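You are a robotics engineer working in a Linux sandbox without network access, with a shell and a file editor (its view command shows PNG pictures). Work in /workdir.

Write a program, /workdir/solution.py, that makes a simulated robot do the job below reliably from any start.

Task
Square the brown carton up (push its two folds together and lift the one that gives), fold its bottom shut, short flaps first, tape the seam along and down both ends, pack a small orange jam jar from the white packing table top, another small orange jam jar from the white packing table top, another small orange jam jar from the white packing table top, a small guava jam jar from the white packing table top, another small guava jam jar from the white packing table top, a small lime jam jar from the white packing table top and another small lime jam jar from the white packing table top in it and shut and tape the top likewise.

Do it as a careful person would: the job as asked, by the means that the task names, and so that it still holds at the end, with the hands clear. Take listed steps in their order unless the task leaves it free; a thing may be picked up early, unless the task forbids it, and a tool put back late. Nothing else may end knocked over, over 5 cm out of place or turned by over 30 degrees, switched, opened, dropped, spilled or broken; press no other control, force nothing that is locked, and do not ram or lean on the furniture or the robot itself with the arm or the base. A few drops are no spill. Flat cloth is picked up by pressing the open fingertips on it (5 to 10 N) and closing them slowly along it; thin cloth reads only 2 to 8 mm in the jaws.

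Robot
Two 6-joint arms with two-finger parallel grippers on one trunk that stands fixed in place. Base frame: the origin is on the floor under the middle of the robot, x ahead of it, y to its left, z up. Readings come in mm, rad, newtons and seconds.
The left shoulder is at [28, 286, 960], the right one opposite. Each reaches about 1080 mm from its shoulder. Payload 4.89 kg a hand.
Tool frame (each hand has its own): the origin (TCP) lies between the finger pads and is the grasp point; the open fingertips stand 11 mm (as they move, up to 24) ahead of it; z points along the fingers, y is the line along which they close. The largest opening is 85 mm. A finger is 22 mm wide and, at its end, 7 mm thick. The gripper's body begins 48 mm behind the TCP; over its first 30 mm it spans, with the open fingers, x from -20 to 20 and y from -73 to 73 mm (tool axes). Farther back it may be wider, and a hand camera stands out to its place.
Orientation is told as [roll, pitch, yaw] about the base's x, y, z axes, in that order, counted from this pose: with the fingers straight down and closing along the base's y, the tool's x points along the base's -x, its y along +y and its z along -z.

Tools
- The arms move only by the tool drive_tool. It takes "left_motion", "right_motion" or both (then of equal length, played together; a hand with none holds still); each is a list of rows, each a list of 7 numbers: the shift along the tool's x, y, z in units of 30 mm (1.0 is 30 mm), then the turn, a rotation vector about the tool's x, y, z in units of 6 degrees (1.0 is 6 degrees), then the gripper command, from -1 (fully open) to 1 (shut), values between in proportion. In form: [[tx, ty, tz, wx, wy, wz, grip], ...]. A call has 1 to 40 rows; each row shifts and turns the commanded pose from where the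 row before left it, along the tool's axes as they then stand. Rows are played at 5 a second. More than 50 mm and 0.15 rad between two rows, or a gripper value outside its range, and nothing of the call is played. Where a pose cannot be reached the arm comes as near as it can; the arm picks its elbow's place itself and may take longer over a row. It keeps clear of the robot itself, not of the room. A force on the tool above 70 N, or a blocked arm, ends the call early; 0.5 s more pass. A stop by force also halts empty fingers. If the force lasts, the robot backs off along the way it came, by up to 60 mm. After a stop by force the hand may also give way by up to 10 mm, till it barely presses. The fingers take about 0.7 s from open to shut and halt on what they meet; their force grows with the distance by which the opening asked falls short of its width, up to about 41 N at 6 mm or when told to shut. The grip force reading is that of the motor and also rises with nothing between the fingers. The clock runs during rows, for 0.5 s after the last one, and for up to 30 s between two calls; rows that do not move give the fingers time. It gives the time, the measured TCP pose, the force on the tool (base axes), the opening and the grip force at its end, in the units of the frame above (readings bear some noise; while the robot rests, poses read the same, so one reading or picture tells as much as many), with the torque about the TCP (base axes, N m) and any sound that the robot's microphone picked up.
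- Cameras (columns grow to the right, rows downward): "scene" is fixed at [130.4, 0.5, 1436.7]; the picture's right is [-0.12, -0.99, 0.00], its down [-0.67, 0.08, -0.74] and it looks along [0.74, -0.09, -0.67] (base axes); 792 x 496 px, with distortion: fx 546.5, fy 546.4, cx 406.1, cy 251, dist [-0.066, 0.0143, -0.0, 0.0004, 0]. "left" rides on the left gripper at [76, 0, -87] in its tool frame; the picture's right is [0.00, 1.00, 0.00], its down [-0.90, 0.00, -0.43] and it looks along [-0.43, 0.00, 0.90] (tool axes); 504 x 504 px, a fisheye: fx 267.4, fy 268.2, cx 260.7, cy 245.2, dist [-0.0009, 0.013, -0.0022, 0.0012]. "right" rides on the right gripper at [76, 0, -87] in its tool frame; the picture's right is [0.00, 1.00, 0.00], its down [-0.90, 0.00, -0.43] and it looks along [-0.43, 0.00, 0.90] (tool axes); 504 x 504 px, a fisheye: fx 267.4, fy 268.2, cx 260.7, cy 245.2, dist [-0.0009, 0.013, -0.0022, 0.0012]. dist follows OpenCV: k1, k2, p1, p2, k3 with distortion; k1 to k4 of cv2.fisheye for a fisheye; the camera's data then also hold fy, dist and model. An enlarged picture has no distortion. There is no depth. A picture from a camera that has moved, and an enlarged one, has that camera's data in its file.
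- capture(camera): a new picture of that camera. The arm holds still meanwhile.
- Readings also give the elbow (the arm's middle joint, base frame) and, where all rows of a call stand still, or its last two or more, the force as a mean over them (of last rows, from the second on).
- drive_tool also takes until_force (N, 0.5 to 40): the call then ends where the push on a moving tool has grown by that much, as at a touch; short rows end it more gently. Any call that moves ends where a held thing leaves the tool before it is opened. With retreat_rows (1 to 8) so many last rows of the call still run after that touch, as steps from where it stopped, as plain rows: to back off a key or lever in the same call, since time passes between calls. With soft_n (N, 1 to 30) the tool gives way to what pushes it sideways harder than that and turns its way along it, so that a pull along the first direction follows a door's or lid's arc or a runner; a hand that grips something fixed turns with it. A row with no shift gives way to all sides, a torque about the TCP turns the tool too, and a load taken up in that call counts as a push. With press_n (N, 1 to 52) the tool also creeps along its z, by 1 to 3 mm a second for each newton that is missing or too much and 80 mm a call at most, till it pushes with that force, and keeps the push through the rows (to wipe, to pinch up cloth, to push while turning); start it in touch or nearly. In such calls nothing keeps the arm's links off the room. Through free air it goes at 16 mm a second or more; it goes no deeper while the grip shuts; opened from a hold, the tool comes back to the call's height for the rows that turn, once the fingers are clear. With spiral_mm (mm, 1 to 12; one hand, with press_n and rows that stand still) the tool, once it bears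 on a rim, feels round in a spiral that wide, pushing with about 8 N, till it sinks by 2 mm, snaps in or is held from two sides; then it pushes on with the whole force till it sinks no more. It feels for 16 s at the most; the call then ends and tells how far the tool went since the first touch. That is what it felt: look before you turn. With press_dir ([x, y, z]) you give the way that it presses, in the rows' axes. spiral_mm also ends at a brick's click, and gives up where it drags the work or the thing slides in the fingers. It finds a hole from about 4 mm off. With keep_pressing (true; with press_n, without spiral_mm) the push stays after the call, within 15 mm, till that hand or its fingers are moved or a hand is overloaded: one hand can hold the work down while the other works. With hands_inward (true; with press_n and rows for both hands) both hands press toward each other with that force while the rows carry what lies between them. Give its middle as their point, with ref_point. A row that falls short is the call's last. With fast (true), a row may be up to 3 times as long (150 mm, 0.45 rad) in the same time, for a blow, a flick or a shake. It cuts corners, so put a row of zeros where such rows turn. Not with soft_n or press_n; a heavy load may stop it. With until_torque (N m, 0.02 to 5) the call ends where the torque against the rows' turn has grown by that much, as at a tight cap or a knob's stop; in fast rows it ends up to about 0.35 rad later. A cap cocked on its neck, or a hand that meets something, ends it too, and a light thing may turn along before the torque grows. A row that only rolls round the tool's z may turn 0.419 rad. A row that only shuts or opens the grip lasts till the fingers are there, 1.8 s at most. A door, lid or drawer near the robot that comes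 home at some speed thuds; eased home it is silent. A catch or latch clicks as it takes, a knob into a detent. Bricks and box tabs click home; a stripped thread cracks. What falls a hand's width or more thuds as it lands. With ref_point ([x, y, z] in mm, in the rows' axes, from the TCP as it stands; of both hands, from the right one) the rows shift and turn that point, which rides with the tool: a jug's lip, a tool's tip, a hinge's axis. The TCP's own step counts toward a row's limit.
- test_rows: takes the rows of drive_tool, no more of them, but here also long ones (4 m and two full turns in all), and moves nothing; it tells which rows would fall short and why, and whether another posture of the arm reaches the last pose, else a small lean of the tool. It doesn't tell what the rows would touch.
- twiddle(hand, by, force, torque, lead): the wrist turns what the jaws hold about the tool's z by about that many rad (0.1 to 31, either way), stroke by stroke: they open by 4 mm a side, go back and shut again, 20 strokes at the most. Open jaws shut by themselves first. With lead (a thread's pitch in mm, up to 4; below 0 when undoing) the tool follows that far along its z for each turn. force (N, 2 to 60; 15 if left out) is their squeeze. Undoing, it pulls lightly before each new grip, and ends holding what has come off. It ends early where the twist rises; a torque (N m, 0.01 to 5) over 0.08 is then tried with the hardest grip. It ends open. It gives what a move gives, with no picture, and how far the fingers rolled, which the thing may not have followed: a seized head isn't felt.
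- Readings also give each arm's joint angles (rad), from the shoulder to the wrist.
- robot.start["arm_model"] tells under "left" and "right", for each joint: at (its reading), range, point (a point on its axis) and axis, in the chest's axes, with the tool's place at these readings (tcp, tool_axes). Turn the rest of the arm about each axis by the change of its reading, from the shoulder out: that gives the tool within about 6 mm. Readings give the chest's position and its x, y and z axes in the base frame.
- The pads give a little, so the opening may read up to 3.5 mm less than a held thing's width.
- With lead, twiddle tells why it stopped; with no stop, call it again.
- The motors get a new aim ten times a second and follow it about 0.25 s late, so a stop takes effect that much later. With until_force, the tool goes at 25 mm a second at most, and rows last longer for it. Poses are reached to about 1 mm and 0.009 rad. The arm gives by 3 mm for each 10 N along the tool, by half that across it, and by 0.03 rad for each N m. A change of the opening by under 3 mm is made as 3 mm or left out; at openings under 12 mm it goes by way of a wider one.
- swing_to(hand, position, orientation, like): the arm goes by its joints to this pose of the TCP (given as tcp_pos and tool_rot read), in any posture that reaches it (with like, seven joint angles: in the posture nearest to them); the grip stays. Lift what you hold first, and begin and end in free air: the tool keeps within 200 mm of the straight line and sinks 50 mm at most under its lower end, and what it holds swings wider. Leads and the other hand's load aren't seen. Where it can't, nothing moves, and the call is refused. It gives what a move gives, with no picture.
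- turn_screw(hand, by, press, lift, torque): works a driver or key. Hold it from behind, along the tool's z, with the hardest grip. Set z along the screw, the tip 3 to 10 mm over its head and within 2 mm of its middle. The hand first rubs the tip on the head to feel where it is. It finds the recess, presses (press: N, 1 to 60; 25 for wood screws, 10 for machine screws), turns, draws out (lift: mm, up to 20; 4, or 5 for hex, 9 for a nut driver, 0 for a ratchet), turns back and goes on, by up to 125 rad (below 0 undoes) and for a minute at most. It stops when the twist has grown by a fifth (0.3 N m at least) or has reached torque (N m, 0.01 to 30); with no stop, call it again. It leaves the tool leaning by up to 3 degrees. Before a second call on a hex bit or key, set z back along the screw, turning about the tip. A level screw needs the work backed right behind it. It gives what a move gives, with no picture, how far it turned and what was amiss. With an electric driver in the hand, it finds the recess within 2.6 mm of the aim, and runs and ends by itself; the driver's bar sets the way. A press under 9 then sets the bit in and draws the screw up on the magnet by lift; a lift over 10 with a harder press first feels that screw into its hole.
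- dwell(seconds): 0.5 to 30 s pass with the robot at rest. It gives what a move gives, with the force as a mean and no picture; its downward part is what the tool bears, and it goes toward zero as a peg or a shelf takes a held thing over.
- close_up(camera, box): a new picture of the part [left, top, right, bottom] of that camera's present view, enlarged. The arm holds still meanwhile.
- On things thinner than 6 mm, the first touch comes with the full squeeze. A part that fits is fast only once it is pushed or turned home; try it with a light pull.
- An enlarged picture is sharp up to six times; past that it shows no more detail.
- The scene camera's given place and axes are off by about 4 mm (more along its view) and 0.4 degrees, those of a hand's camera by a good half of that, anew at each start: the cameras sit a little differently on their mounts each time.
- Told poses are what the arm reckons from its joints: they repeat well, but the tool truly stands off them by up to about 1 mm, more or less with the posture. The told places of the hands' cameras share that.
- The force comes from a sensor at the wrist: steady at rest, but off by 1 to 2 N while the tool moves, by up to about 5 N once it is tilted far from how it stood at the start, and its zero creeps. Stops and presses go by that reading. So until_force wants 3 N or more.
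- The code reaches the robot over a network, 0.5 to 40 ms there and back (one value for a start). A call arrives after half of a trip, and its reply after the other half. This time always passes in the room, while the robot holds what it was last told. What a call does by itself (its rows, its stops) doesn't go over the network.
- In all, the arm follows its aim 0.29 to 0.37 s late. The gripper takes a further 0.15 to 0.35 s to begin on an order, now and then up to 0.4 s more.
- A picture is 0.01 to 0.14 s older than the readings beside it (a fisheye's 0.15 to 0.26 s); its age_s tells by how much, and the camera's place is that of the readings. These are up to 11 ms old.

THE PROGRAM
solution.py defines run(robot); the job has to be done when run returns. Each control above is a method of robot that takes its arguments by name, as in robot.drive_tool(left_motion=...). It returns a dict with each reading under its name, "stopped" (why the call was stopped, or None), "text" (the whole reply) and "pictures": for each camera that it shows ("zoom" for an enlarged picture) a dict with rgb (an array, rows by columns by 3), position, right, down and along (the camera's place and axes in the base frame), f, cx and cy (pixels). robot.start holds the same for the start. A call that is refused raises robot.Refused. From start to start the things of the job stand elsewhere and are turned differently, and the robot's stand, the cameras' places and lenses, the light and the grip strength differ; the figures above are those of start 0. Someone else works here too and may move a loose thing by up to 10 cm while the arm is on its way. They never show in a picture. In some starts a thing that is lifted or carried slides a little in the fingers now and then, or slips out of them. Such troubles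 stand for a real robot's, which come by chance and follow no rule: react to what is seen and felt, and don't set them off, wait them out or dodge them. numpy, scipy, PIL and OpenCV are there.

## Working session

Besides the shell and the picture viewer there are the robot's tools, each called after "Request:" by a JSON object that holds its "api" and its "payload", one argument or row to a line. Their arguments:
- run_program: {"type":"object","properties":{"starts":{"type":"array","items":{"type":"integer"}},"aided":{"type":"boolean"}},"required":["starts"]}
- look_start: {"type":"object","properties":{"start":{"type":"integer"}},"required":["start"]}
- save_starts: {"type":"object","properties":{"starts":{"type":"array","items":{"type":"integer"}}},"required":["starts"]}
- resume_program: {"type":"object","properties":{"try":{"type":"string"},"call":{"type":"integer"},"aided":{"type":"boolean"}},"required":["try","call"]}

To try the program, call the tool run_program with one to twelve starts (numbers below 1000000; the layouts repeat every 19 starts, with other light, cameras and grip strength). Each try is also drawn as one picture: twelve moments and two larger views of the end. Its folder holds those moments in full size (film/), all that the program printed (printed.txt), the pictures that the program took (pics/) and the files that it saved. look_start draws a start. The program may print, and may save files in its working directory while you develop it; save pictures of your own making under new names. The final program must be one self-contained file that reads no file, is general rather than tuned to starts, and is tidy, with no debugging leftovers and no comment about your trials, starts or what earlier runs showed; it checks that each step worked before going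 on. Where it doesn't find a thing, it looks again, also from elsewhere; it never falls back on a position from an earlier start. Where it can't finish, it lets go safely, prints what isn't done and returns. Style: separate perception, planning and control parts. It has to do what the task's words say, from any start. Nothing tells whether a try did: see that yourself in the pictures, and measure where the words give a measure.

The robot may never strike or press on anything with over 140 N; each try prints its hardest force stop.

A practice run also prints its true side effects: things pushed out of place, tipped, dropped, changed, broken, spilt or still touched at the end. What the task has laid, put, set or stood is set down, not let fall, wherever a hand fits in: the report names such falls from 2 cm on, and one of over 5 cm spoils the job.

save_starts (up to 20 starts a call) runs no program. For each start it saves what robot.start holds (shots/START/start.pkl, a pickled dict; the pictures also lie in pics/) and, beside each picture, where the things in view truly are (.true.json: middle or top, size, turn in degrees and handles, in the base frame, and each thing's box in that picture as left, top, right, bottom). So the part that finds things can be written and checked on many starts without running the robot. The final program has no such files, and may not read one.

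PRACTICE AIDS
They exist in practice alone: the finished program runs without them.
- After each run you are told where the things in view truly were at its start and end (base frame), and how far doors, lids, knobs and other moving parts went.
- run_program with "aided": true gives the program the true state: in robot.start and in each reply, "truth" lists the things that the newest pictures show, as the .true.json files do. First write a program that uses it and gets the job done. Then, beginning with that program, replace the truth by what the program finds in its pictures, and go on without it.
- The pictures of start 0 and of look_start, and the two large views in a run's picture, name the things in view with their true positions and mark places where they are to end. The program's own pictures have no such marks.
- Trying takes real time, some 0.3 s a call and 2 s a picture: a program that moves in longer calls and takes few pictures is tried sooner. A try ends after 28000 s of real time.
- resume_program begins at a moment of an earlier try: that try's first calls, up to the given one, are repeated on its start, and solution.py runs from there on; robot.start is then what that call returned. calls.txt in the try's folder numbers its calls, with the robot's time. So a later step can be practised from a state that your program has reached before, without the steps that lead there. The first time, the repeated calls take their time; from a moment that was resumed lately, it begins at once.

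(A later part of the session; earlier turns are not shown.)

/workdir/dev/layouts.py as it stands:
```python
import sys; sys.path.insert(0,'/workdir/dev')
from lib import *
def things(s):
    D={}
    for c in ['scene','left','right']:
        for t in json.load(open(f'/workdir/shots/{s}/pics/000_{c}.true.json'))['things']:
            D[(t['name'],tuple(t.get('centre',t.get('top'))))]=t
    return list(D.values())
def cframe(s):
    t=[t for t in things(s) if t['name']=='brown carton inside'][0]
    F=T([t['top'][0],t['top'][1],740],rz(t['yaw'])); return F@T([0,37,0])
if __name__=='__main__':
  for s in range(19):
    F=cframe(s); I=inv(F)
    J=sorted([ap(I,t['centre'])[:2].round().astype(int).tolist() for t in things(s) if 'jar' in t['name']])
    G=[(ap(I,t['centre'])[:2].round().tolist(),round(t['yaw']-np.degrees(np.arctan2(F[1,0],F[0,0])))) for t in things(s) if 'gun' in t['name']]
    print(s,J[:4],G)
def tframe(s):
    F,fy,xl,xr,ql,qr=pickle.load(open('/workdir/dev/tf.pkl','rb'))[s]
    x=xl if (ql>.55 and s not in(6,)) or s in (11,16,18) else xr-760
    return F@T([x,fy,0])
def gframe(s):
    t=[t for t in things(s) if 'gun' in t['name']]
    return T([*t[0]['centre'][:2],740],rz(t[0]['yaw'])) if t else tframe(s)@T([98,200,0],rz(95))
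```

```bash
cd /workdir && cat src/p7_job.py
```

```text
# ----------------------------------------------------------------------------
# The job: its steps, each with its check
# ----------------------------------------------------------------------------

class Job:
    TRIES = 4
    FIRM, VAGUE = (1.0, 1, 1, 1, 1), (8.0, 12, 12, 12, 12)     # how well the corner and the upper flaps are known

    def __init__(self, hands):
        self.hands, self.room = hands, Room(hands.chest())
        self.scene, self.mover, self.layout = Scene(hands, self.room), Mover(hands, self.room), Layout(self.room)
        self.outcomes = []            # how the carton may be left if the step at hand breaks off
        self.gun_home = None
        self.kind = self.grip = None  # the kind of the jar taken last; the grip on it, or on the gun
        self.strips = 0

    def steps(self):
        return [('find the things', self.survey),
                ('square the carton up', self.square),
                ('stand the carton bottom up', self.stand),
                ('fold the bottom shut and tape it', self.close),
                ('turn the carton over', self.turn_over),
                ('open the top flaps', self.spread),
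                *[(f'pack jar {i + 1} ({kind})', functools.partial(self.pack, kind, slot))
                  for i, (kind, slot) in enumerate(zip(JAR_ORDER, JAR_SLOTS))],
                ('fold the top shut and tape it', self.close)]

    def persist(self, step):
        """Do a step; after a mishap, get the hands free, look how things stand and do it again."""
        self.outcomes, self.strips = [], 0
        for attempt in range(self.TRIES + 1):
            try:
                if attempt and step != self.survey:
                    self.let_go()
                    self.observe(self.scene.carton, *self.outcomes, loose=self.VAGUE)
                return step()
            except Trouble as trouble:
                if attempt == self.TRIES:
                    raise
                self.report(trouble)

    def report(self, trouble):
        print(f'Trying again, as {trouble}.')

    def let_go(self):
        """Put down what the hands hold, and draw them back."""
        hands = self.hands
        if 'left' in hands.held and not hands.held['left']:
            hands.move({'left': shift(z=-40) @ hands.aim('left')}, until_force=6)
            hands.release('left', 40)
        self.mover.withdraw()
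        if 'left' in hands.held:
            self.return_gun()
        if 'right' in hands.held:
            self.set_aside()

    # Looking

    def survey(self):
        """Find the table from high up, then the things on it; its height by touch, and how the cameras sit."""
        scene, hands = self.scene, self.hands
        views = self.find_table()
        scene.survey(views, 20)
        for left, right, roll in (((260, 180), (620, 190), 120), ((150, 200), (500, 200), -240)):
            self.mover.look({'left': vec(*left, 0), 'right': vec(*right, 30)}, roll)
            views += [scene.view(h) for h in HANDS]
            scene.survey(views, 20)
        scene.reframe(shift(z=self.feel_table()), views)
        scene.survey(views, 0.01)
        views = scene.calibrate(views)
        for left, right in (((350, 200), (650, 280)), ((120, 120), (560, 100)), ((200, 300), (450, 300))):
            doubts = scene.survey(views, 0.01)
            if not doubts:
                return
            self.mover.look({'left': vec(*left, 0), 'right': vec(*right, 30)})
            views = views[-2:] + [scene.view(h) for h in HANDS]
        raise Trouble(f'these are not found: {", ".join(doubts)}')

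    def find_table(self):
        """Returns the views in which it was found."""
        scene, hands = self.scene, self.hands
        scene.reframe(shift(z=hands.chest()[2, 3] - 220))
        views = [scene.view(camera, picture) for camera, picture in hands.reply['pictures'].items()]
        hands.move({h: shift(z=max(350 - hands.aim(h)[2, 3], 0)) @ hands.aim(h) for h in HANDS})
        self.room.solids = {'unknown': unknown_solids()}
        for left, right in (((680, 150), (620, -330)), ((550, 400), (700, -100)), ((600, -100), (450, -550))):
            self.mover.look({'left': vec(*left, 0), 'right': vec(*right, 0)}, distance=500)
            views += [scene.view(h) for h in HANDS]
            if scene.find_table(views):
                return views
        raise Trouble('the packing table is not found')

    def feel_table(self):
        """The height of the table's top."""
        plan = self.mover.begin(itertools.chain(*map(feel_plans, HANDS)), 'feel the table')
        if not self.hands.play(plan, 'lower', 'touch'):
            raise Trouble('the table is not felt')
        (hand,) = plan.gaps
        height = self.hands.pose(hand)[2, 3] - tip_length(self.hands.gap(hand))
        self.hands.play(plan, 'leave')
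        return height

    def observe(self, *guesses, loose=FIRM, free=HANDS):
        """Look at the carton with the hands that are free, from elsewhere too if it is like none of the guesses."""
        guesses, views = guesses or [self.scene.carton], []
        self.scene.update(carton=guesses[0])
        self.room.solids['carton'] = [solid for guess in guesses for solid in guess.solids()]
        for off in ((0, 0, 0), (60, 60, 60), (-60, -40, 100)):
            self.mover.look(dict.fromkeys(free, guesses[0].middle[:3, 3] + off))
            views += [self.scene.view(h) for h in free]
            if self.scene.see_carton(views, guesses, loose):
                self.scene.see_jars(views)
                return views
        raise Trouble('the carton is not found as it should be')

    def approach(self, plans, what):
        """Bring the hands to the start of a step on the carton; if it has been moved meanwhile, plan anew."""
        doubted = None
        for _ in range(self.TRIES):
            place, plan = self.scene.carton.place, self.mover.begin(plans(self.scene.carton), what)
            if self.scene.carton_stayed([self.scene.view(camera) for camera in (*plan.gaps, 'scene')]):
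                return plan
            if doubted is not None and apart(doubted, place) < 6:
                return plan
            doubted = place
            self.observe()
        raise Trouble('the carton does not stay in its place')

    # Squaring and standing the carton

    def square(self):
        hands = self.hands
        if self.scene.carton.corner > 70:
            return
        if self.scene.carton.corner < 12:
            self.slide_clear()
        plan = self.approach(lambda carton: square_plans(carton.place, carton.corner), 'square the carton')
        flat, slack = self.scene.carton, 0.0
        hands.play(plan, 'lower', 'beside')
        if flat.corner < 12:
            if not hands.play(plan, 'touch'):
                raise Trouble('the folds are not felt')
            slack = (inv(flat.place) @ (plan.notes['on'] - hands.aim('right')))[0, 3]
        squared = flat.but(place=plan.notes['end'], corner=84)
        self.outcomes = [squared, flat.but(corner=15), flat.but(place=blend(flat.place, squared.place, 0.5), corner=35)]
        hands.play(square_plan(flat.place, flat.corner, plan.notes['spins'], slack), 'push', 'open', 'bend', 'leave')
        self.observe(squared, loose=(8, 2, 2, 2, 2))
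        if self.scene.carton.corner <= 70:
            raise Trouble('the carton does not stay open')

    def slide_clear(self):
        """Slide the flat carton to where the hands have room at both its folds."""
        goal, margin = self.layout.squaring_place(self.scene.carton.place)
        if goal is None:
            raise Trouble('there is no room to square the carton')
        for _ in range(self.TRIES):
            if self.room.best(square_plans(self.scene.carton.place))[1] > margin - 4:
                return
            self.hands.play(self.approach(lambda carton: slide_plans(carton.place, goal), 'slide the carton'))
            self.observe(self.scene.carton.but(place=goal))

    def stand(self):
        hands, carton = self.hands, self.scene.carton
        place, _ = self.layout.bottom_place(carton.lying, carton.corner)
        if place is None:
            raise Trouble('there is no room to fold the bottom')
        if carton.pitch is not None and apart(carton.place, place) < 20:
            return
        plan = self.approach(lambda c: self.layout.standing(c.lying, place, c.corner)[:1], 'stand the carton')
        hands.play(plan, 'reach')
        if not hands.take('left', (1, 9)):
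            hands.release('left', 50)
            raise Trouble('the flap is not in the hand')
        standing, midway = Carton(place, 0, STANDING_CORNER), blend(carton.place, place, 0.5)
        self.outcomes = [standing, standing.but(place=midway), carton.but(place=midway), carton.but(place=place)]
        hands.play(plan, 'turn', 'set')
        hands.release('left', 40)
        hands.play(plan, 'leave')
        self.observe(standing, loose=(5, 3, 3, 3, 3))
        if apart(self.scene.carton.place, place) > 40:
            raise Trouble('the carton does not stand where it should')

    # Folding and taping

    def close(self):
        """Fold the upper flaps and tape them; a strip that does not look or sound whole gets another over it."""
        carton = self.scene.carton
        self.outcomes = [carton.but(upper=upper) for upper in (
            (60, 60, *carton.upper[2:]), (70, 70, carton.upper[2], 45), (75, 75, 45, 45), SHUT)]
        holder = self.fold()
        top = self.scene.carton.top
        self.take_gun(self.layout.gun_grip(top))
        sounded_right = self.lay_tape(top, holder)
        self.strips += 1
        self.hands.play(holder, 'leave')
        self.return_gun()
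        views = self.observe(loose=(1, 1, 1, 4, 4))
        if min(self.scene.carton.upper[2:]) < 80:
            raise Trouble('the flaps do not stay shut')
        if self.strips < 3 and not shows_tape(views, self.scene.carton.top) or self.strips < 2 and not sounded_right:
            raise Trouble('the tape does not run from end to end')

    def fold(self):
        """Fold the upper flaps, the short ones first; the right hand stays on the long ones. Returns its plan."""
        hands, mover, scene = self.hands, self.mover, self.scene
        opened = max(0.0, -min(scene.carton.upper)) if scene.carton.lower == SHUT else 0.0
        short = None
        if min(scene.carton.upper[2:]) < 20:
            short = self.approach(lambda carton: short_flap_plans(carton.top, opened), 'fold the short flaps')
            hands.play(short, 'lower', 'fold', 'bridge', 'leave')
            self.observe(scene.carton.but(upper=(97, 97, *scene.carton.upper[2:])), loose=(3, 1, 1, 4, 4), free=['left'])
        left = mover.begin(left_flap_plans(scene.carton.top, opened), 'fold the left flap', bool(short))
        hands.play(left, 'lower', 'fold', 'press')
        if short:
            hands.play(short, 'release')
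        scene.update(carton=scene.carton.but(upper=(90, 90, scene.carton.upper[2], 90)))
        holder = mover.begin(right_flap_plans(scene.carton.top, opened), 'fold the right flap', True)
        hands.play(holder, 'lower', 'fold', 'hold')
        hands.play(left, 'leave')
        self.observe(scene.carton.but(upper=SHUT, corner=89), loose=(2, 1, 1, 1, 1), free=['left'])
        return holder

    def find_gun(self):
        """Look for the gun: round where it was last known, then round where it lay at first."""
        scene = self.scene
        last = shift(*self.hands.lost.pop('left')[:2]) if 'left' in self.hands.lost else scene.gun
        for guess in filter(lambda g: g is not None, (last, self.gun_home, shift(150, 200), shift(330, 200))):
            self.mover.look({'left': guess[:3, 3]})
            if scene.see_gun([scene.view('left')], guess, (160, 160, 180)):
                return
        raise Trouble('the gun is not found')

    def take_gun(self, grip):
        hands, mover, scene = self.hands, self.mover, self.scene
        for _ in range(self.TRIES):
            if scene.gun is None:
                self.find_gun()
            expected = scene.gun
            mover.begin([gun_plan(expected, grip)], 'take the gun', True)
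            if not scene.see_gun([scene.view('left')], expected):
                self.find_gun()
            elif apart(scene.gun, expected) < 15:
                plan = gun_plan(scene.gun, grip)
                hands.move(plan.start)
                if not hands.play(plan, 'reach') and hands.take('left', (19, 26), carried(grip, GUN_PARTS)):
                    self.gun_home, self.grip = scene.gun if self.gun_home is None else self.gun_home, grip
                    scene.update(gun=None)
                    hands.play(plan, 'lift')
                    return
                hands.release('left', 55)
                hands.move(plan.start)
        raise Trouble('the gun is not in the hand')

    def measure_gun(self):
        """Find how the gun sits in the hand now."""
        grip, sure = find_gun_in_hand(self.scene.view('left'), self.hands.pose('left'), self.grip)
        if sure >= self.scene.SURE:
            self.grip, self.hands.held['left'] = grip, carried(grip, GUN_PARTS)
        return sure >= self.scene.SURE

    def return_gun(self):
        hands, home = self.hands, self.gun_home
        self.mover.travel({'left': shift(z=60) @ home @ self.grip})
        self.measure_gun()
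        hands.move({'left': [shift(z=60) @ home @ self.grip, shift(z=14) @ home @ self.grip]}, speed=80)
        hands.move({'left': shift(z=-8) @ home @ self.grip}, speed=15, until_force=3)
        hands.release('left', 55)
        self.scene.update(gun=home)
        hands.move({'left': hands.aim('left') @ shift(z=-90)})
        self.scene.see_gun([self.scene.view('left')], home)

    def lay_tape(self, top, holder):
        """One strip from the near wall to the far one; tells whether it was heard to stick on both and to be cut."""
        hands = self.hands
        hands.play(self.mover.begin([tape_plan(top, drooped(self.grip, 3)).until('near')], 'tape', True), 'near')
        if not self.measure_gun():
            raise Trouble('the gun does not sit well in the hand')
        hands.play(tape_plan(top, self.grip), 'near')
        free, hands.heard = hands.force('left'), ''
        inward = self.press_roller(top, 'on', free)
        hands.play(tape_plan(inward @ top, self.grip), 'up')
        began = hands.heard.count('rip') > 1
        top = self.press_roller(inward @ top, 'top', free) @ top
        hands.play(tape_plan(inward @ top, self.grip), 'join')
        hands.play(holder, 'aside')
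        hands.play(tape_plan(top, self.grip), 'along', 'over')
        hands.heard = ''
        plan = tape_plan(self.press_roller(top, 'round', hands.force('left')) @ top, self.grip)
        hands.play(plan, 'down')
        for tilt in CUT_TILTS:
            if 'snap' not in hands.heard:
                hands.play(plan, f'cut {tilt}')
        hands.play(plan, 'leave')
        return began and 'rip' in hands.heard and 'snap' in hands.heard

    def press_roller(self, top, stroke, free):
        """Set the roller's push on one face right by feel; returns the shift of top with which the plans give that push.

        The push grows until the tape is heard to stick, but not once the gun begins to pry the jaws open."""
        hands, (tilt, normal, wanted) = self.hands, ROLLER_PUSHES[stroke]
        outward, gap, depth, most = top[:3, :3] @ (normal[0], 0, normal[1]), hands.gap('left'), 0.0, wanted + 1.5
        for attempt in range(self.TRIES + 1):
            hands.play(tape_plan(pose(-depth * outward) @ top, self.grip), stroke)
            lack, stuck = wanted - (hands.force('left') - free) @ outward, 'rip' in hands.heard
            if not stuck and lack < 0.6:
                lack += most - wanted
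            if attempt == self.TRIES or lack > -1.5 and (lack < 0.6 + 0.5 * stuck or hands.gap('left') > gap + 1):
                break
            depth += np.clip(lack * (roller_give(tilt, normal) @ normal), -4, 4)
        return pose(-depth * outward)

    # Turning the carton over and opening its top

    def turn_over(self):
        goal, _ = self.layout.top_place()
        if goal is None:
            raise Trouble('there is no room to pack the carton')
        for _ in range(2 * self.TRIES):
            carton = self.scene.carton
            if carton.lower == SHUT and apart(carton.place, goal) < 15:
                return
            carry = self.layout.turning(carton.place, 180 if carton.lower == SHUT else carton.pitch, goal)
            if carry is None:
                break
            plan = self.approach(lambda c: self.layout.carrying(Carry(c.place, carry.goal, carry.pitches))[:1], 'carry the carton')
            pitch, midway = carry.pitches[1], blend(carry.start, carry.goal, 0.5)
            after = Carton(carry.goal, lower=SHUT) if abs(pitch) == 180 else Carton(carry.goal, pitch, upper=SHUT)
            self.outcomes = [after, after.but(place=midway), carton.but(place=midway)]
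            self.hands.play(plan)
            self.observe(after)
        raise Trouble('there is no room to turn the carton over')

    def spread(self):
        for pair in SPREAD_PAIRS:
            def narrow():
                return max(angle for flap, angle in zip(FLAPS, self.scene.carton.upper) if flap in pair) > -35

            if narrow():
                upper = [-SPREAD_REST if flap in pair else angle for flap, angle in zip(FLAPS, self.scene.carton.upper)]
                self.hands.play(self.approach(lambda carton: spread_plans(carton.top, pair), 'open the top flaps'))
                self.outcomes = [self.scene.carton.but(upper=tuple(upper))]
                self.observe(*self.outcomes, loose=(1, 8, 8, 8, 8))
            if narrow():
                raise Trouble('the top flaps do not stay open')

    # Packing

    def pack(self, kind, slot):
        hands, scene = self.hands, self.scene
        if 'right' in hands.lost and not self.retrieve():
            return
        self.take_jar(kind)
        if self.grip[2, 2] > -0.99:
            self.take_jar(kind, self.set_aside())
        self.grip = JAR_UPRIGHT
        self.mover.begin(pack_plans(scene.carton.top, slot), 'pack a jar')
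        self.observe(loose=(1, 4, 4, 4, 4), free=['left'])
        self.measure_jar()
        plan = self.mover.begin(pack_plans(scene.carton.top, slot, self.grip), 'pack a jar')
        self.set_down(plan)
        foot = plan.notes['foot'][:3, 3]
        place, sure = fit_lid(scene.view('right'), foot)
        if sure < scene.SURE or np.linalg.norm(place - foot) > 12:
            hands.lost['right'] = foot
            raise Trouble('the jar is not seen in its place')

    def take_jar(self, kind, near=None):
        """Take a standing jar of this kind, the one nearest to near if that is given."""
        hands, mover, scene = self.hands, self.mover, self.scene
        sought = itertools.cycle(((620, 190), (450, 280), (680, 330), (300, 200), (560, 80)))
        missed = []
        for _ in range(3 * self.TRIES):
            source = self.room.arms['right'].place if near is None else near
            places = sorted((p for k, p in scene.jars if k == kind), key=lambda p: np.linalg.norm(p - source))
            places = [p for p in places if sum(np.linalg.norm(p - m) < 12 for m in missed) < 2]
            if not places:
                self.look_for_jars(vec(*next(sought), 30))
                continue
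            place, plan, margin = self.layout.easiest_pick(places if near is None else places[:1], [p for _, p in scene.jars],
                                                           heading(hands.aim('right') @ turn(DOWN)))
            if margin < mover.LEAST:
                raise Trouble('there is no room to take a jar')
            mover.begin([plan], 'take a jar')
            seen = [p for k, p in scene.see_jars([scene.view('right')]) if k == kind and np.linalg.norm(p - place) < 12]
            scene.forget(place)
            if seen and self.pick(kind, pick_plan(shift(*seen[0]), plan.notes['grip'])):
                return
            missed.append(place)
            self.look_for_jars(place)
        raise Trouble(f'no {kind} jar could be taken')

    def look_for_jars(self, target):
        self.mover.look({'right': target})
        self.scene.see_jars([self.scene.view('right')])

    def pick(self, kind, plan):
        """Tells whether the jar is in the hand."""
        hands = self.hands
        hands.move(plan.start)
        if not hands.play(plan, 'reach') and hands.take('right', (36, 45), jar_parts(plan.notes['grip'])):
            self.kind, self.grip = kind, plan.notes['grip']
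            hands.play(plan, 'lift')
            return True
        hands.release('right', 64)
        hands.move(plan.start)
        return False

    def measure_jar(self):
        """Find where the upright jar hangs in the hand now."""
        grip, sure = find_jar_in_hand(self.scene.view('right'), self.hands.pose('right'), JAR_UPRIGHT)
        if sure >= self.scene.SURE and grip[2, 2] > -cos(10):
            self.grip = grip
            raise Trouble('the jar has turned in the hand')
        if sure >= self.scene.SURE:
            self.grip = shift(*(20 * UP - apply(JAR_UPRIGHT @ inv(grip), 20 * UP))) @ JAR_UPRIGHT

    def set_down(self, plan):
        """Lower the held jar and let go of it, unless it meets something on the way."""
        hands = self.hands
        hands.play(plan, 'lower', 'set')
        if hands.pose('right')[2, 3] > plan.notes['at'][2, 3] + 12:
            hands.move(plan.start)
            raise Trouble('the jar has met something')
        hands.release('right', 49)
        hands.play(plan, 'leave')

    def set_aside(self):
        """Put the held jar on a free spot of the table, standing if that can be done; returns the spot."""
        plan = self.mover.begin(self.layout.jar_spot(self.grip, self.hands.aim('right')[:3, 3]), 'set a jar aside')
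        self.set_down(plan)
        foot = plan.notes['foot']
        if foot[2, 2] > 0.5:
            self.scene.update(jars=self.scene.jars + [(self.kind, foot[:3, 3])])
        else:
            self.hands.lost['right'] = foot[:3, 3]
        return foot[:3, 3]

    def retrieve(self):
        """Find the jar that has left the hand and have it stand on the table; tells False if it is in the carton."""
        hands, mover, scene = self.hands, self.mover, self.scene
        for _ in range(self.TRIES):
            foot = self.find_lost_jar(hands.lost['right'] * (1, 1, 0))
            if foot is None or foot[2, 2] > 0.5:
                del hands.lost['right']
                scene.update(jars=scene.jars + ([] if foot is None else [(self.kind, foot[:3, 3])]))
                return foot is not None
            hands.lost['right'] = foot[:3, 3]
            righting = self.room.best(lying_pick_plans(foot, RIGHTING))[1] > 0
            grip = mover.begin(lying_pick_plans(foot, RIGHTING + RELAYING * (not righting)), 'take a lying jar').notes['grip']
            seen = scene.see_loose_jar(scene.view('right'), foot[:3, 3], 70)
            foot = foot if seen is None else seen
            if np.linalg.norm((foot @ grip - hands.aim('right') @ shift(z=70)) * (50, 50, 50, 1)) < 25:
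                if self.pick(self.kind, pick_plan(foot, grip)):
                    del hands.lost['right']
                    self.set_aside()
                if 'right' not in hands.lost:
                    return True
        raise Trouble('the jar that slipped could not be stood up')

    def find_lost_jar(self, near):
        """The frame of its foot; None if it left the hand over the carton and is nowhere on the table."""
        scene = self.scene
        over = (np.abs(apply(inv(scene.carton.place), near)[:2]) < OUTSIDE).all()
        scene.forget(near)
        for target, reach in ((near, 130), (vec(600, 200, 0), 230), (vec(350, 200, 0), 230)):
            self.mover.look({'right': target})
            foot = scene.see_loose_jar(scene.view('right'), target, reach)
            if foot is not None:
                return foot
        if not over:
            raise Trouble('the jar that slipped is not found')
        return None


def run(robot):
    job = Job(Hands(robot))
    steps = job.steps()
    for i, (_, step) in enumerate(steps):
        try:
            job.persist(step)
        except Exception as trouble:
                job.let_go()
            print(f'Given up, as {trouble}. Not done: {"; ".join(name for name, _ in steps[i:])}.')
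            return
    print('The carton is packed and taped.')
```

```bash
cd /workdir && cat src/p5c_scene.py && cat dev/devkit.py dev/final.py dev/t_lay.py
```

```text
# ----------------------------------------------------------------------------
# Perception: what is known of the things on the table
# ----------------------------------------------------------------------------

def distinct(jars):
    """These jars, less each that stands where an earlier one does."""
    kept = []
    for jar in jars:
        if all(np.linalg.norm(jar[1] - place) > 1.8 * LID_RADIUS for _, place in kept):
            kept.append(jar)
    return kept


class Scene:
    """Takes pictures, keeps the things' places, and with them the room's obstacles."""

    SURE = 0.5

    def __init__(self, hands, room):
        self.hands, self.room = hands, room
        self.whites = {camera: white_tint(picture) for camera, picture in hands.robot.start['pictures'].items()}
        self.mounts = dict.fromkeys(self.whites, np.eye(4))
        self.leaflet = self.gun = self.carton = None
        self.jars = []

    def view(self, camera, picture=None):
        """A camera's picture, new unless it is given, with the arms left out."""
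        picture = picture or self.hands.call('capture', camera=camera)['pictures'][camera]
        view = View(camera, picture, self.hands.frame, self.whites[camera]).changed(mount=self.mounts[camera])
        for h, arm in self.room.arms.items():
            ends, radii = arm.capsules(arm.joints([self.hands.pose(h)])[0], self.hands.gap(h))
            parts = [8, 11, 12] if h == camera else slice(None)
            view = view.without(zip(ends[0, parts], radii[parts] + (4 if h == camera else 8)))
        return view

    def reframe(self, frame, views=()):
        """Make frame, given in the present work frame, the work frame."""
        self.hands.frame = self.hands.frame @ frame
        self.room.place_robot(self.hands.chest())
        for view in views:
            view.pose = inv(frame) @ view.pose

    def update(self, **things):
        self.__dict__.update(things)
        self.room.solids = {'table': table_solids(), 'around': surroundings(), 'leaflet': leaflet_solids(self.leaflet),
                            'carton': self.carton.solids(), 'gun': [] if self.gun is None else gun_solids(self.gun),
                            'jars': jar_solids([place for _, place in self.jars])}

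    def find_table(self, views):
        """Make the table's frame the work frame; tells whether it was found."""
        frame, sure = find_table(views)
        if sure >= self.SURE:
            self.reframe(frame, views)
        return sure >= self.SURE

    def survey(self, views, loose):
        """Find everything afresh, with the table's height known to about loose; returns what is still in doubt."""
        frame, table = fit_table(views, loose)
        self.reframe(frame, views)
        leaflet, drawn = find_leaflet(views)
        close = [view for view in views if view.fisheye]
        carton, flat = find_carton(close, Carton(pose((300, 180, 0)), None, 2), (1.5, 1, 1, 1, 1), (170, 130, 45))
        gun, red = find_gun(close, pose((150, 200, 0), rz(90)), (150, 150, 90))
        self.update(leaflet=leaflet, carton=carton, gun=gun, jars=[])
        self.see_jars(close[-4:])
        doubts = [name for name, sure in dict(table=table, leaflet=drawn, carton=flat, gun=red).items() if sure < self.SURE]
        return doubts + ['jars'] * (len(self.jars) < len(JAR_ORDER))

    def calibrate(self, views):
        """Find how the cameras sit on their mounts, from the things as they were found in these views."""
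        shapes = [table_shape(0, 0.01), gun_shape(self.gun), carton_shape(self.carton, (1.5, 1, 1, 1, 1))]
        self.mounts = fit_mounts(views, shapes + [lid_shape(place) for _, place in self.jars])
        return [view.changed(mount=self.mounts[view.camera]) for view in views]

    def see_carton(self, views, guesses, loose):
        """Find the carton, which should be about like one of the guesses; tells whether it was found."""
        carton, sure = max((find_carton(views, guess, loose) for guess in guesses), key=lambda f: f[1])
        if sure >= self.SURE:
            self.update(carton=carton)
        return sure >= self.SURE

    def see_gun(self, views, guess, reach=(130, 130, 60)):
        gun, sure = find_gun(views, guess, reach)
        if sure >= self.SURE:
            self.update(gun=gun)
        return sure >= self.SURE

    def carton_stayed(self, views):
        carton, sure = fit_carton(views, self.carton, (1, 2, 2, 2, 2))
        return sure >= self.SURE and apart(carton.place, self.carton.place) < 10

    def bare(self, view, level):
        """The view less what the leaflet and the carton hide of the plane at this level, and less the gun."""
        slope = pose(R=rx(np.degrees(np.arctan2(LEAFLET_SLOPE[2], LEAFLET_SLOPE[1]))))
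        view = view.without(boxes=[(self.leaflet @ slope @ shift(y=150), (210, 150, 1)),
                                   *[(frame, vec(*half) + 3) for frame, half in self.carton.panels()]], level=level)
        return view if self.gun is None else view.without(boxes=[(self.gun @ shift(0, 0, 29), (158, 66, 30))])

    def see_loose_jar(self, view, near, reach):
        """The frame of the foot of a jar near there that is not one of the known ones, or None."""
        view = self.bare(view, 0).without([((place + 5 * UP, place + 45 * UP), 27) for _, place in self.jars])
        foot, sure = find_loose_jar(view, near, reach)
        return foot if sure >= 0.6 else None

    def forget(self, place):
        self.update(jars=[jar for jar in self.jars if np.linalg.norm(jar[1] - place) > LID_RADIUS])

    def see_jars(self, views):
        """Note the jars that show on the table, and forget those that plainly have gone; returns the former."""
        views = [self.bare(view, JAR_HEIGHT) for view in views]
        found = [(view, *jar) for view in views for jar in find_jars(view, (30, 15), (TABLE_SIZE[0] - 10, 450))]
        hidden = []
        for kind, place in self.jars:
            rim = circle(place + JAR_HEIGHT * UP, LID_RADIUS, 12)[:, 0]
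            plain = [view for view in views if view.close_to(place) and (view.kind(view.project(rim)) != HIDDEN).all()]
            found += [(view, kind, there) for view in plain for there, sure in [fit_lid(view, place)]
                      if sure > 0.7 and lid_kind(view, there) in (kind, None) and np.linalg.norm(there - place) < 6]
            hidden += [(kind, place)] * (not plain)
        found = [jar[1:] for jar in sorted(found, key=lambda jar: np.linalg.norm(jar[0].place - jar[2]))
                 if min(solid.distance(jar[2] + 10 * UP) for solid in self.room.solids['carton']) > 5]
        self.update(jars=distinct(found + hidden))
        return distinct(found)
"""dev helpers on top of the final parts (exec'd after them)"""
import sys,os,pickle,glob,json,builtins
sys.path.insert(0,'/workdir/dev')
import layouts as LY, lib as LIB
np.set_printoptions(precision=1,suppress=True,linewidth=200)
log=LIB.print
def rundir(r): return f'/workdir/runs/{r}' if type(r)==str else glob.glob(f'/workdir/runs/{r:03d}_*')[0]
def truth_room(s):
    F=LY.tframe(s); I=inv(F); room=Room(I@shift(0,0,960)); T=LY.things(s)
    L=[t for t in T if t['name']=='carton leaflet']
    c=apply(I,L[0]['centre']) if L else vec(430,450,0)
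    jars={}
    for t in T:
        if 'jar' in t['name']: jars[tuple(t['centre'])]=(t['name'].split()[1],apply(I,t['centre'])*(1,1,0))
    jars=list(jars.values()); gun=I@LY.gframe(s); flat=I@LY.cframe(s)
    room.solids=dict(table=table_solids(),around=surroundings(),leaflet=leaflet_solids(shift(c[0],c[1]-96)),gun=gun_solids(gun),jars=jar_solids([p for _,p in jars]))
    return F,room,gun,flat,jars
def why(room,plan,place=None,others=None):
    """which check binds"""
    out={}; J={}
    for h,P in plan.frames.items():
        q,b=room.arms[h].joints(P if place is None else place@P); J[h]=q; out[h[0]+' reach']=-b.max()-5
        e,r=room.arms[h].capsules(q,plan.gaps[h],plan.held.get(h,())); A=room.arms[h]
        out[h[0]+' self']=A.own_margin(q,e,r).min()
        lim=np.minimum(q-A.LIMITS[:,0],A.LIMITS[:,1]-q).min(0); out[h[0]+f' lim{lim.argmin()+1}']=250*(lim.min()-.04)-.01; out[h[0]+' q5']=250*(q[:,4].min()-.25)-.01
        if np.abs(np.diff(q,axis=0)).max(initial=0)>2: out[h[0]+' jump']=-500
        S=room.solids
        for n in S:
            room.solids={n:S[n]}; out[h[0]+' '+n]=room.margins({h:q},plan.gaps,plan.held,plan.touch).min()+.01
        room.solids=S
    if len(J)==2:
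        S=room.solids; room.solids={}; out['pair']=room.margins(J,plan.gaps,plan.held).min()+.02; room.solids=S
    k=min(out,key=out.get); return f'{k} {out[k]:.0f}'
class Dev(Hands):
    def __init__(s,robot,n=0):
        Hands.__init__(s,robot); s.n=n; s.truth=robot.start.get('truth'); s.tag=''; s.hist={}; s.mem={}
    def call(s,c,**k):
        r=Hands.call(s,c,**k); s.n+=1
        if 'truth' in r: s.truth=r['truth']
        return r
    def say(s):
        r=s.reply
        log(f"[{s.n}] t={r['time']:.0f} {s.tag}",*[f"{h[0].upper()} p{s.pose(h)[:3,3]} f{s.force(h)} g{s.gap(h):.1f}" for h in HANDS],*[LIB.short(l) for l in r['text'].split('\n') if not l.startswith(('time','chest','left_','right_','left joints','right joints'))]); s.tag=''
        s.hist[s.n]=(dict(s.command),dict(s.opening),s.frame,dict(s.mem)); pickle.dump(s.hist,open('state2.pkl','wb'))
    def drive(s,*a,**k):
        try: return Hands.drive(s,*a,**k)
        finally: s.say()
    def grip(s,*a,**k): Hands.grip(s,*a,**k); s.tag='grip'; s.say()
    def play(s,plan,*names):
        t=False
        for name,paths,pace in plan.strokes[1:]:
            if name in names or not names: s.tag=name; t=s.move(paths,**pace)
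        return t
    def resume(s,run,n):
        H=pickle.load(open(glob.glob(f'/workdir/runs/{run:03d}_*')[0]+'/state2.pkl','rb')); s.hist={k:v for k,v in H.items() if k<=n}
        c,o,s.frame,m=s.hist[max(s.hist)]; s.command,s.opening,s.mem=dict(c),dict(o),dict(m); s.n=n
    def zoom(s,start,p,rad):
        c=pickle.load(open(f'/workdir/shots/{start}/start.pkl','rb'))['pictures']['scene']; pb=apply(s.frame,p); uv=LIB.project(c,pb); k=rad*c['f']/np.linalg.norm(pb-c['position']); kx=k*1.6
        s.call('close_up',camera='scene',box=[int(max(0,uv[0]-kx)),int(max(0,uv[1]-k)),int(min(792,uv[0]+kx)),int(min(496,uv[1]+k))]); s.angles()
    F=property(lambda s:s.frame); body=LIB.Rig.body; angles=LIB.Rig.angles; show=LIB.Rig.show
    def thing(s,name): return [t for t in s.truth if t['name']==name]
    def place(s):
        t=s.thing('brown carton')[0]; c=apply(inv(s.frame),t['centre']); return c,t['yaw']-heading(s.frame),t['tilt']
    def end(s): s.call('close_up',camera='left',box=[240,470,270,500])
def draw(view,pieces,ok=None,scale=2,crop=None,gain=1.2,im=None):
    if im is None: im=cv2.resize(np.clip(view.rgb*gain,0,255).astype(np.uint8),None,fx=scale,fy=scale,interpolation=cv2.INTER_CUBIC)
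    uv=(view.project(pieces.mean(1))+.5)*scale-.5
    for i,p in enumerate(uv):
        if ok is not None and np.isnan(ok[i]): continue
        cv2.circle(im,tuple(np.round(p*16).astype(int).clip(-99999,99999).tolist()),22,(0,255,255) if ok is None else (0,255,0) if ok[i] else (255,0,255),-1,cv2.LINE_AA,4)
    if crop: im=im[crop[1]*scale:crop[3]*scale,crop[0]*scale:crop[2]*scale]
    return im
def sheet(ims,cols,out='/workdir/view/m.png',width=None):
    from PIL import Image
    if width: ims=[cv2.resize(i,(width,int(i.shape[0]*width/i.shape[1])),interpolation=cv2.INTER_AREA) for i in ims]
    h=max(i.shape[0] for i in ims); w=max(i.shape[1] for i in ims); rows=-(-len(ims)//cols); M=np.zeros((rows*h,cols*w,3),np.uint8)
    for k,i in enumerate(ims): M[k//cols*h:k//cols*h+i.shape[0],k%cols*w:k%cols*w+i.shape[1]]=i
    Image.fromarray(M).save(out)
# ---- full-job development: logs errors against the truth, saves views and step states
import time as _time
class DevScene(Scene):
    def view(s,camera,picture=None):
        v=Scene.view(s,camera,picture); g=s.hands
        for t in g.truth or []: s.T[t['name'] if 'jar' not in t['name'] else (t['name'],tuple(t['centre']))]=t
        p=picture or g.last['pictures'][camera]; k=len(glob.glob('v_*.npz'))+s.first
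        v.id=k; np.savez_compressed(f'v_{k:03d}.npz',meta=np.array(dict(cam=camera,call=g.n,frame=g.frame,white=s.whites[camera],mount=s.mounts[camera],p={a:b for a,b in p.items() if a!='rgb'},truth=g.truth,carton=s.carton and dataclasses.asdict(s.carton),gun=s.gun,jars=s.jars,leaflet=s.leaflet,tools={h:g.pose(h) for h in HANDS}),object),rgb=p['rgb'],hidden=v.kinds==HIDDEN)
        return v
    def see_carton(s,views,guesses,loose):
        F=[find_carton(views,g,loose) for g in guesses]; k=int(np.argmax([f[1] for f in F])); c,sure=F[k]; expected=guesses[k]
        if sure>=s.SURE: s.update(carton=c)
        pickle.dump((dataclasses.asdict(expected),loose,[v.id for v in views],s.T),open(f'c_{views[-1].id:03d}.pkl','wb'))
        log(f'   carton v{views[-1].id} q{sure:.2f}',*([[round(f[1],2) for f in F]] if len(F)>1 else []),numbers(c.place),'moved',numbers(inv(expected.place)@c.place),f'c{c.corner:.1f}',vec(*c.upper),'|',carton_error(c,s.T,s.hands.frame)); s.T={}
        return sure>=s.SURE
    def see_loose_jar(s,view,near,reach):
        f=Scene.see_loose_jar(s,view,near,reach); log(f'   loose v{view.id}',None if f is None else (f[:3,3],f[:3,2])); return f
    def survey(s,views,loose):
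        d=Scene.survey(s,views,loose); I=inv(s.hands.frame)
        log('   survey',d,'frame',s.hands.frame[:3,3],f'{heading(s.hands.frame):.1f}','leaflet',numbers(s.leaflet),'flat',numbers(s.carton.place),carton_error(s.carton,s.T,s.hands.frame),'gun',s.gun_error())
        return d
    def calibrate(s,views):
        r=Scene.calibrate(s,views); log('   mounts',*[f'{c} {M[:3,3]} {np.round(np.degrees(rotvec(M[:3,:3]))*100)}' for c,M in s.mounts.items()]); return r
    def carton_stayed(s,views):
        c,sure=fit_carton(views,s.carton,(1,2,2,2,2)); r=Scene.carton_stayed(s,views); log(f'   stayed v{views[-1].id} {r} q{sure:.2f} d{apart(c.place,s.carton.place):.1f}'); return r
    def find_table(s,views):
        f,sure=find_table(views); log(f'   table q{sure:.2f}',numbers(s.hands.frame@f))
        if sure>=s.SURE: s.reframe(f,views)
        return sure>=s.SURE
    def gun_error(s):
        t=s.T.get('red tape gun'); return t and numbers(inv(pose(t['centre'],rz(t['yaw'])))@s.hands.frame@s.gun)
    def see_gun(s,views,*a):
        r=Scene.see_gun(s,views,*a); log(f'   gun v{views[-1].id}',r,*([] if s.gun is None else [numbers(s.gun),'err',s.gun_error()])); return r
    def see_jars(s,views):
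        n=len(s.jars); old=[p for _,p in s.jars]; seen=Scene.see_jars(s,views); J=[(t['name'].split()[1],apply(inv(s.hands.frame),t['centre'])) for t in s.hands.truth or [] if 'jar' in t['name']]+[(t['name'].split()[1],apply(inv(s.hands.frame),t['centre'])) for k,t in s.T.items() if type(k)==tuple]
        e=[min([np.linalg.norm((p-q)[:2]) for kk,q in J if kk==k],default=-1) for k,p in seen]
        if len(s.jars)!=n or max(e,default=0)>4 or len(views)==1 and s.verbose: log(f'   jars v{views[-1].id} {n}->{len(s.jars)} seen',' '.join(f'{k[0]}{x:.0f}' for (k,_),x in zip(seen,e)))
        return seen
def carton_error(c,T,frame):
    W={k:apply(inv(c.middle),apply(inv(frame),T[n]['centre'])) for k,n in dict(f='brown carton',b='brown carton back wall',l='brown carton left wall',r='brown carton right wall').items() if n in T}
    M=[apply(inv(c.middle),f[:3,3]) for f,_ in c.panels()[::3]]; E=[min((m-w for m in M),key=np.linalg.norm) for w in W.values()]
    A=' '.join(f"{''.join(w[0] for w in n.split()[2:])}={t['now']:.0f}" for n,t in sorted((n,t) for n,t in T.items() if 'now' in t) if min(abs(t['now']),abs(t['now']-90))>1.5)
    return f'err {np.mean(E,0) if E else None} max {max(map(np.linalg.norm,E),default=0):.1f} {A}'
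class DevHands(Dev):
    moved=HANDS
    def call(s,c,**k):
        s.last=Dev.call(s,c,**k)
        if c=='test_rows' and 'short' in s.last['text']: log('   TEST',s.last['text'][:200])
        if c=='drive_tool': s.moved=[h for h in HANDS if h+'_motion' in k]
        return s.last
    def say(s):
        r=s.reply; extra=[LIB.short(l) for l in r['text'].split('\n') if not l.startswith(('time','chest','left_','right_')) and 'joints allow' not in l]
        I=lambda v:','.join(f'{x:.0f}' for x in v)
        line=f"[{s.n}] {s.tag} "+' '.join(f"{h[0].upper()} {I(s.pose(h)[:3,3])} f{I(s.force(h))} g{s.gap(h):.0f}" for h in HANDS if h in s.moved or np.linalg.norm(s.force(h))>7)+' '+' '.join(extra); s.tag=''
        log(line)
class DevJob(Job):
    def __init__(s,robot,resume=None):
        Job.__init__(s,DevHands(robot)); s.done=0; s.states={}; s.holder=None
        s.scene.__class__=DevScene; s.scene.T={}; s.scene.first=0; s.scene.verbose=True
        choose=s.mover.choose
        def logged(plans,what,busy=False):
            p=choose(plans,what,busy); log('   plan',what,why(s.room,p)); return p
        s.mover.choose=logged
        if resume:
            H=pickle.load(open(rundir(resume[0])+'/steps.pkl','rb')); s.states={k:v for k,v in H.items() if k<=resume[1]}; st=H[resume[1]]; g=s.hands
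            g.n=resume[1]; g.command,g.opening,g.frame=st['hands']; s.room.place_robot(g.chest()); s.scene.whites=st['whites']; s.scene.mounts=st.get('mounts',s.scene.mounts); s.done=st['done']-('more' not in st and st['done']>=5); s.scene.first=st['first']
            s.scene.update(**{**st['things'],'carton':Carton(**st['things']['carton'])}); s.__dict__.update(st.get('more',{}))
    def report(s,e):
        import traceback
        log('RETRY',str(e)[:110],[f'{f.name}:{f.lineno}' for f in traceback.extract_tb(e.__traceback__)[1:] if 'src' in f.filename][:4]); s.scene.view('scene')
    def measure_gun(s):
        g=s.grip; r=Job.measure_gun(s); d=inv(g)@s.grip; log('   gun in hand',r,d[:3,3],np.degrees(rotvec(d[:3,:3]))); return r
    def save(s):
        g,c=s.hands,s.scene
        s.states[g.n]=dict(hands=(dict(g.command),dict(g.opening),g.frame),whites=c.whites,mounts=c.mounts,done=s.done,first=c.first+len(glob.glob('v_*.npz')),more=dict(gun_home=s.gun_home),things=dict(leaflet=c.leaflet,gun=c.gun,jars=list(c.jars),carton=dataclasses.asdict(c.carton)))
        pickle.dump(s.states,open('steps.pkl','wb'))
    def go(s,until=99):
        import traceback
        try:
            for name,step in s.steps()[s.done:until]:
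                log(f'== {s.done} {name} @call {s.hands.n} t={s.hands.reply["time"]:.0f}'); s.persist(step); s.done+=1; s.save()
            log(f'== END {s.done} @call {s.hands.n}')
        except Trouble as e: log('TROUBLE',str(e)[:150],[f'{f.name}:{f.lineno}' for f in traceback.extract_tb(e.__traceback__)[1:] if 'src' in f.filename]); s.scene.view('scene')
        except Exception: log('CRASH',traceback.format_exc()[-900:])
        s.hands.end()
def load_view(run,k,frame=None):
    Z=np.load(rundir(run)+f'/v_{k:03d}.npz',allow_pickle=True); m=Z['meta'].item()
    v=View(m['cam'],{**m['p'],'rgb':Z['rgb']},m['frame'] if frame is None else frame,m['white']).changed(mount=m.get('mount',np.eye(4))); v.kinds[Z['hidden']]=HIDDEN; v.meta=m; v.id=k; return v

def run_views(d,calibrated=True):
    """all views of a run folder in its last frame, with its last mounts"""
    H=pickle.load(open(d+'/steps.pkl','rb')); st=H[max(H)]; V=[]
    for f in sorted(glob.glob(d+'/v_*.npz')):
        Z=np.load(f,allow_pickle=True); m=Z['meta'].item(); v=View(m['cam'],{**m['p'],'rgb':Z['rgb']},st['hands'][2],m['white'])
        if calibrated and 'mounts' in st: v=v.changed(mount=st['mounts'][m['cam']])
        v.kinds[Z['hidden']]=HIDDEN; v.meta=m; v.id=int(f[-7:-4]); V.append(v)
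    return V,st
CAPS=['b0','b1','upper','elb','fore','w1','w2','w3','knuck','cam','box','f1','f2','h0','h1','h2']
def where(room,plan,name,place=None):
    out=[]; names=[plan.strokes[0][0]]+[n for n,p,_ in plan.strokes[1:] for _ in range(max(map(len,p.values())))]
    for h,P in plan.frames.items():
        A=room.arms[h]; q,b=A.joints(P if place is None else place@P); e,r=A.capsules(q,plan.gaps[h],plan.held.get(h,())); r=room.padded(r)
        pts=e[:,:,:1]+room.ALONG*(e[:,:,1:]-e[:,:,:1])
        for i,s in enumerate(room.solids[name]):
            d=(s.distance(pts).min(-1)-r)[:,4:]; k=np.unravel_index(d.argmin(),d.shape); out.append((d.min(),f'{h[0]} {name}{i} {names[k[0]]}:{k[0]} {CAPS[k[1]+4]} {d.min():.0f}'))
    return min(out)[1]

_fj,_st,_fl=find_jar_in_hand,shows_tape,fit_lid
def find_jar_in_hand(view,tool,grip):
    g,q=_fj(view,tool,grip); d=inv(grip)@g; log(f'   jar in hand v{getattr(view,"id",0)} q{q:.2f}',d[:3,3],np.degrees(rotvec(d[:3,:3]))); return g,q
def shows_tape(views,top):
    r=_st(views,top); log(f'   tape v{views[-1].id}',r,' '.join('-' if np.isnan(c) else f'{c*100:.0f}' for c in tape_contrast(views,top))); return r
def fit_lid(view,place):
    p,q=_fl(view,place)
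    if sys._getframe(1).f_code.co_name=='pack': log(f'   lid v{view.id} q{q:.2f}',p-place)
    return p,q

def room_of(run,k):
    m=load_view(run,k).meta; room=Room(inv(m['frame'])@shift(0,0,960)); sc=Scene.__new__(Scene); sc.room=room
    sc.update(leaflet=m['leaflet'],gun=m['gun'],jars=m['jars'],carton=Carton(**m['carton'])); return room,sc,m
def pair_why(room,plan,q,place=None):
    (h,)=plan.gaps; A=room.arms; P=plan.frames[h]; a,ra=A[h].capsules(A[h].joints(P if place is None else place@P)[0],plan.gaps[h],plan.held.get(h,())); b,rb=A[OTHER[h]].capsules(q[None],85)
    d=segment_gap(a[:,:,None,0],a[:,:,None,1],b[:,None,:,0],b[:,None,:,1])-room.padded(ra)[:,None]-room.padded(rb); k=np.unravel_index(d.argmin(),d.shape)
    return f'{d.min():.0f}@{k[0]}:{CAPS[k[1]]}/{CAPS[k[2]]}'
import glob
for _f in sorted(glob.glob('/workdir/src/p*.py'))+['/workdir/dev/devkit.py']: exec(compile(open(_f).read(),_f,'exec'))
import sys,time; sys.path.insert(0,'/workdir/dev')
from final import *
def d(M): return 'None' if M is None else f'({M[0,3]:.0f},{M[1,3]:.0f},{heading(M):.0f})'
for s in map(int,sys.argv[2:]):
    F,room,gun,flat,jars=truth_room(s); L=Layout(room); o=f'{s} flat{d(flat)}'; t=time.time()
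    def lap():
        global t
        r=f'[{time.time()-t:.0f}s]'; t=time.time(); return r
    q,m=L.squaring_place(flat); o+=f' square{d(q)} {m:.0f} {lap()}'
    if 'b' in sys.argv[1] and q is not None: b,m=L.bottom_place(Carton(q@shift(115),None,85).lying,85); o+=f' bottom{d(b)} {m:.0f} {lap()}'
    if 't' in sys.argv[1]: tp,m=L.top_place(); o+=f' top{d(tp)} {m:.0f} {lap()}'
    if 'f' in sys.argv[1] and b is not None and tp is not None:
        p,pitch=b,0
        for i in range(5):
            c=L.turning(p,pitch,tp)
            if c is None: o+=' NONE'; break
            p,pitch=c.goal,c.pitches[1]; o+=f' ->{d(p)}{pitch} {L.carrying(c)[1]:.0f}'
            if abs(pitch)==180 and apart(p,tp)<5: break
        o+=lap()
    builtins.print(o,flush=True)
```

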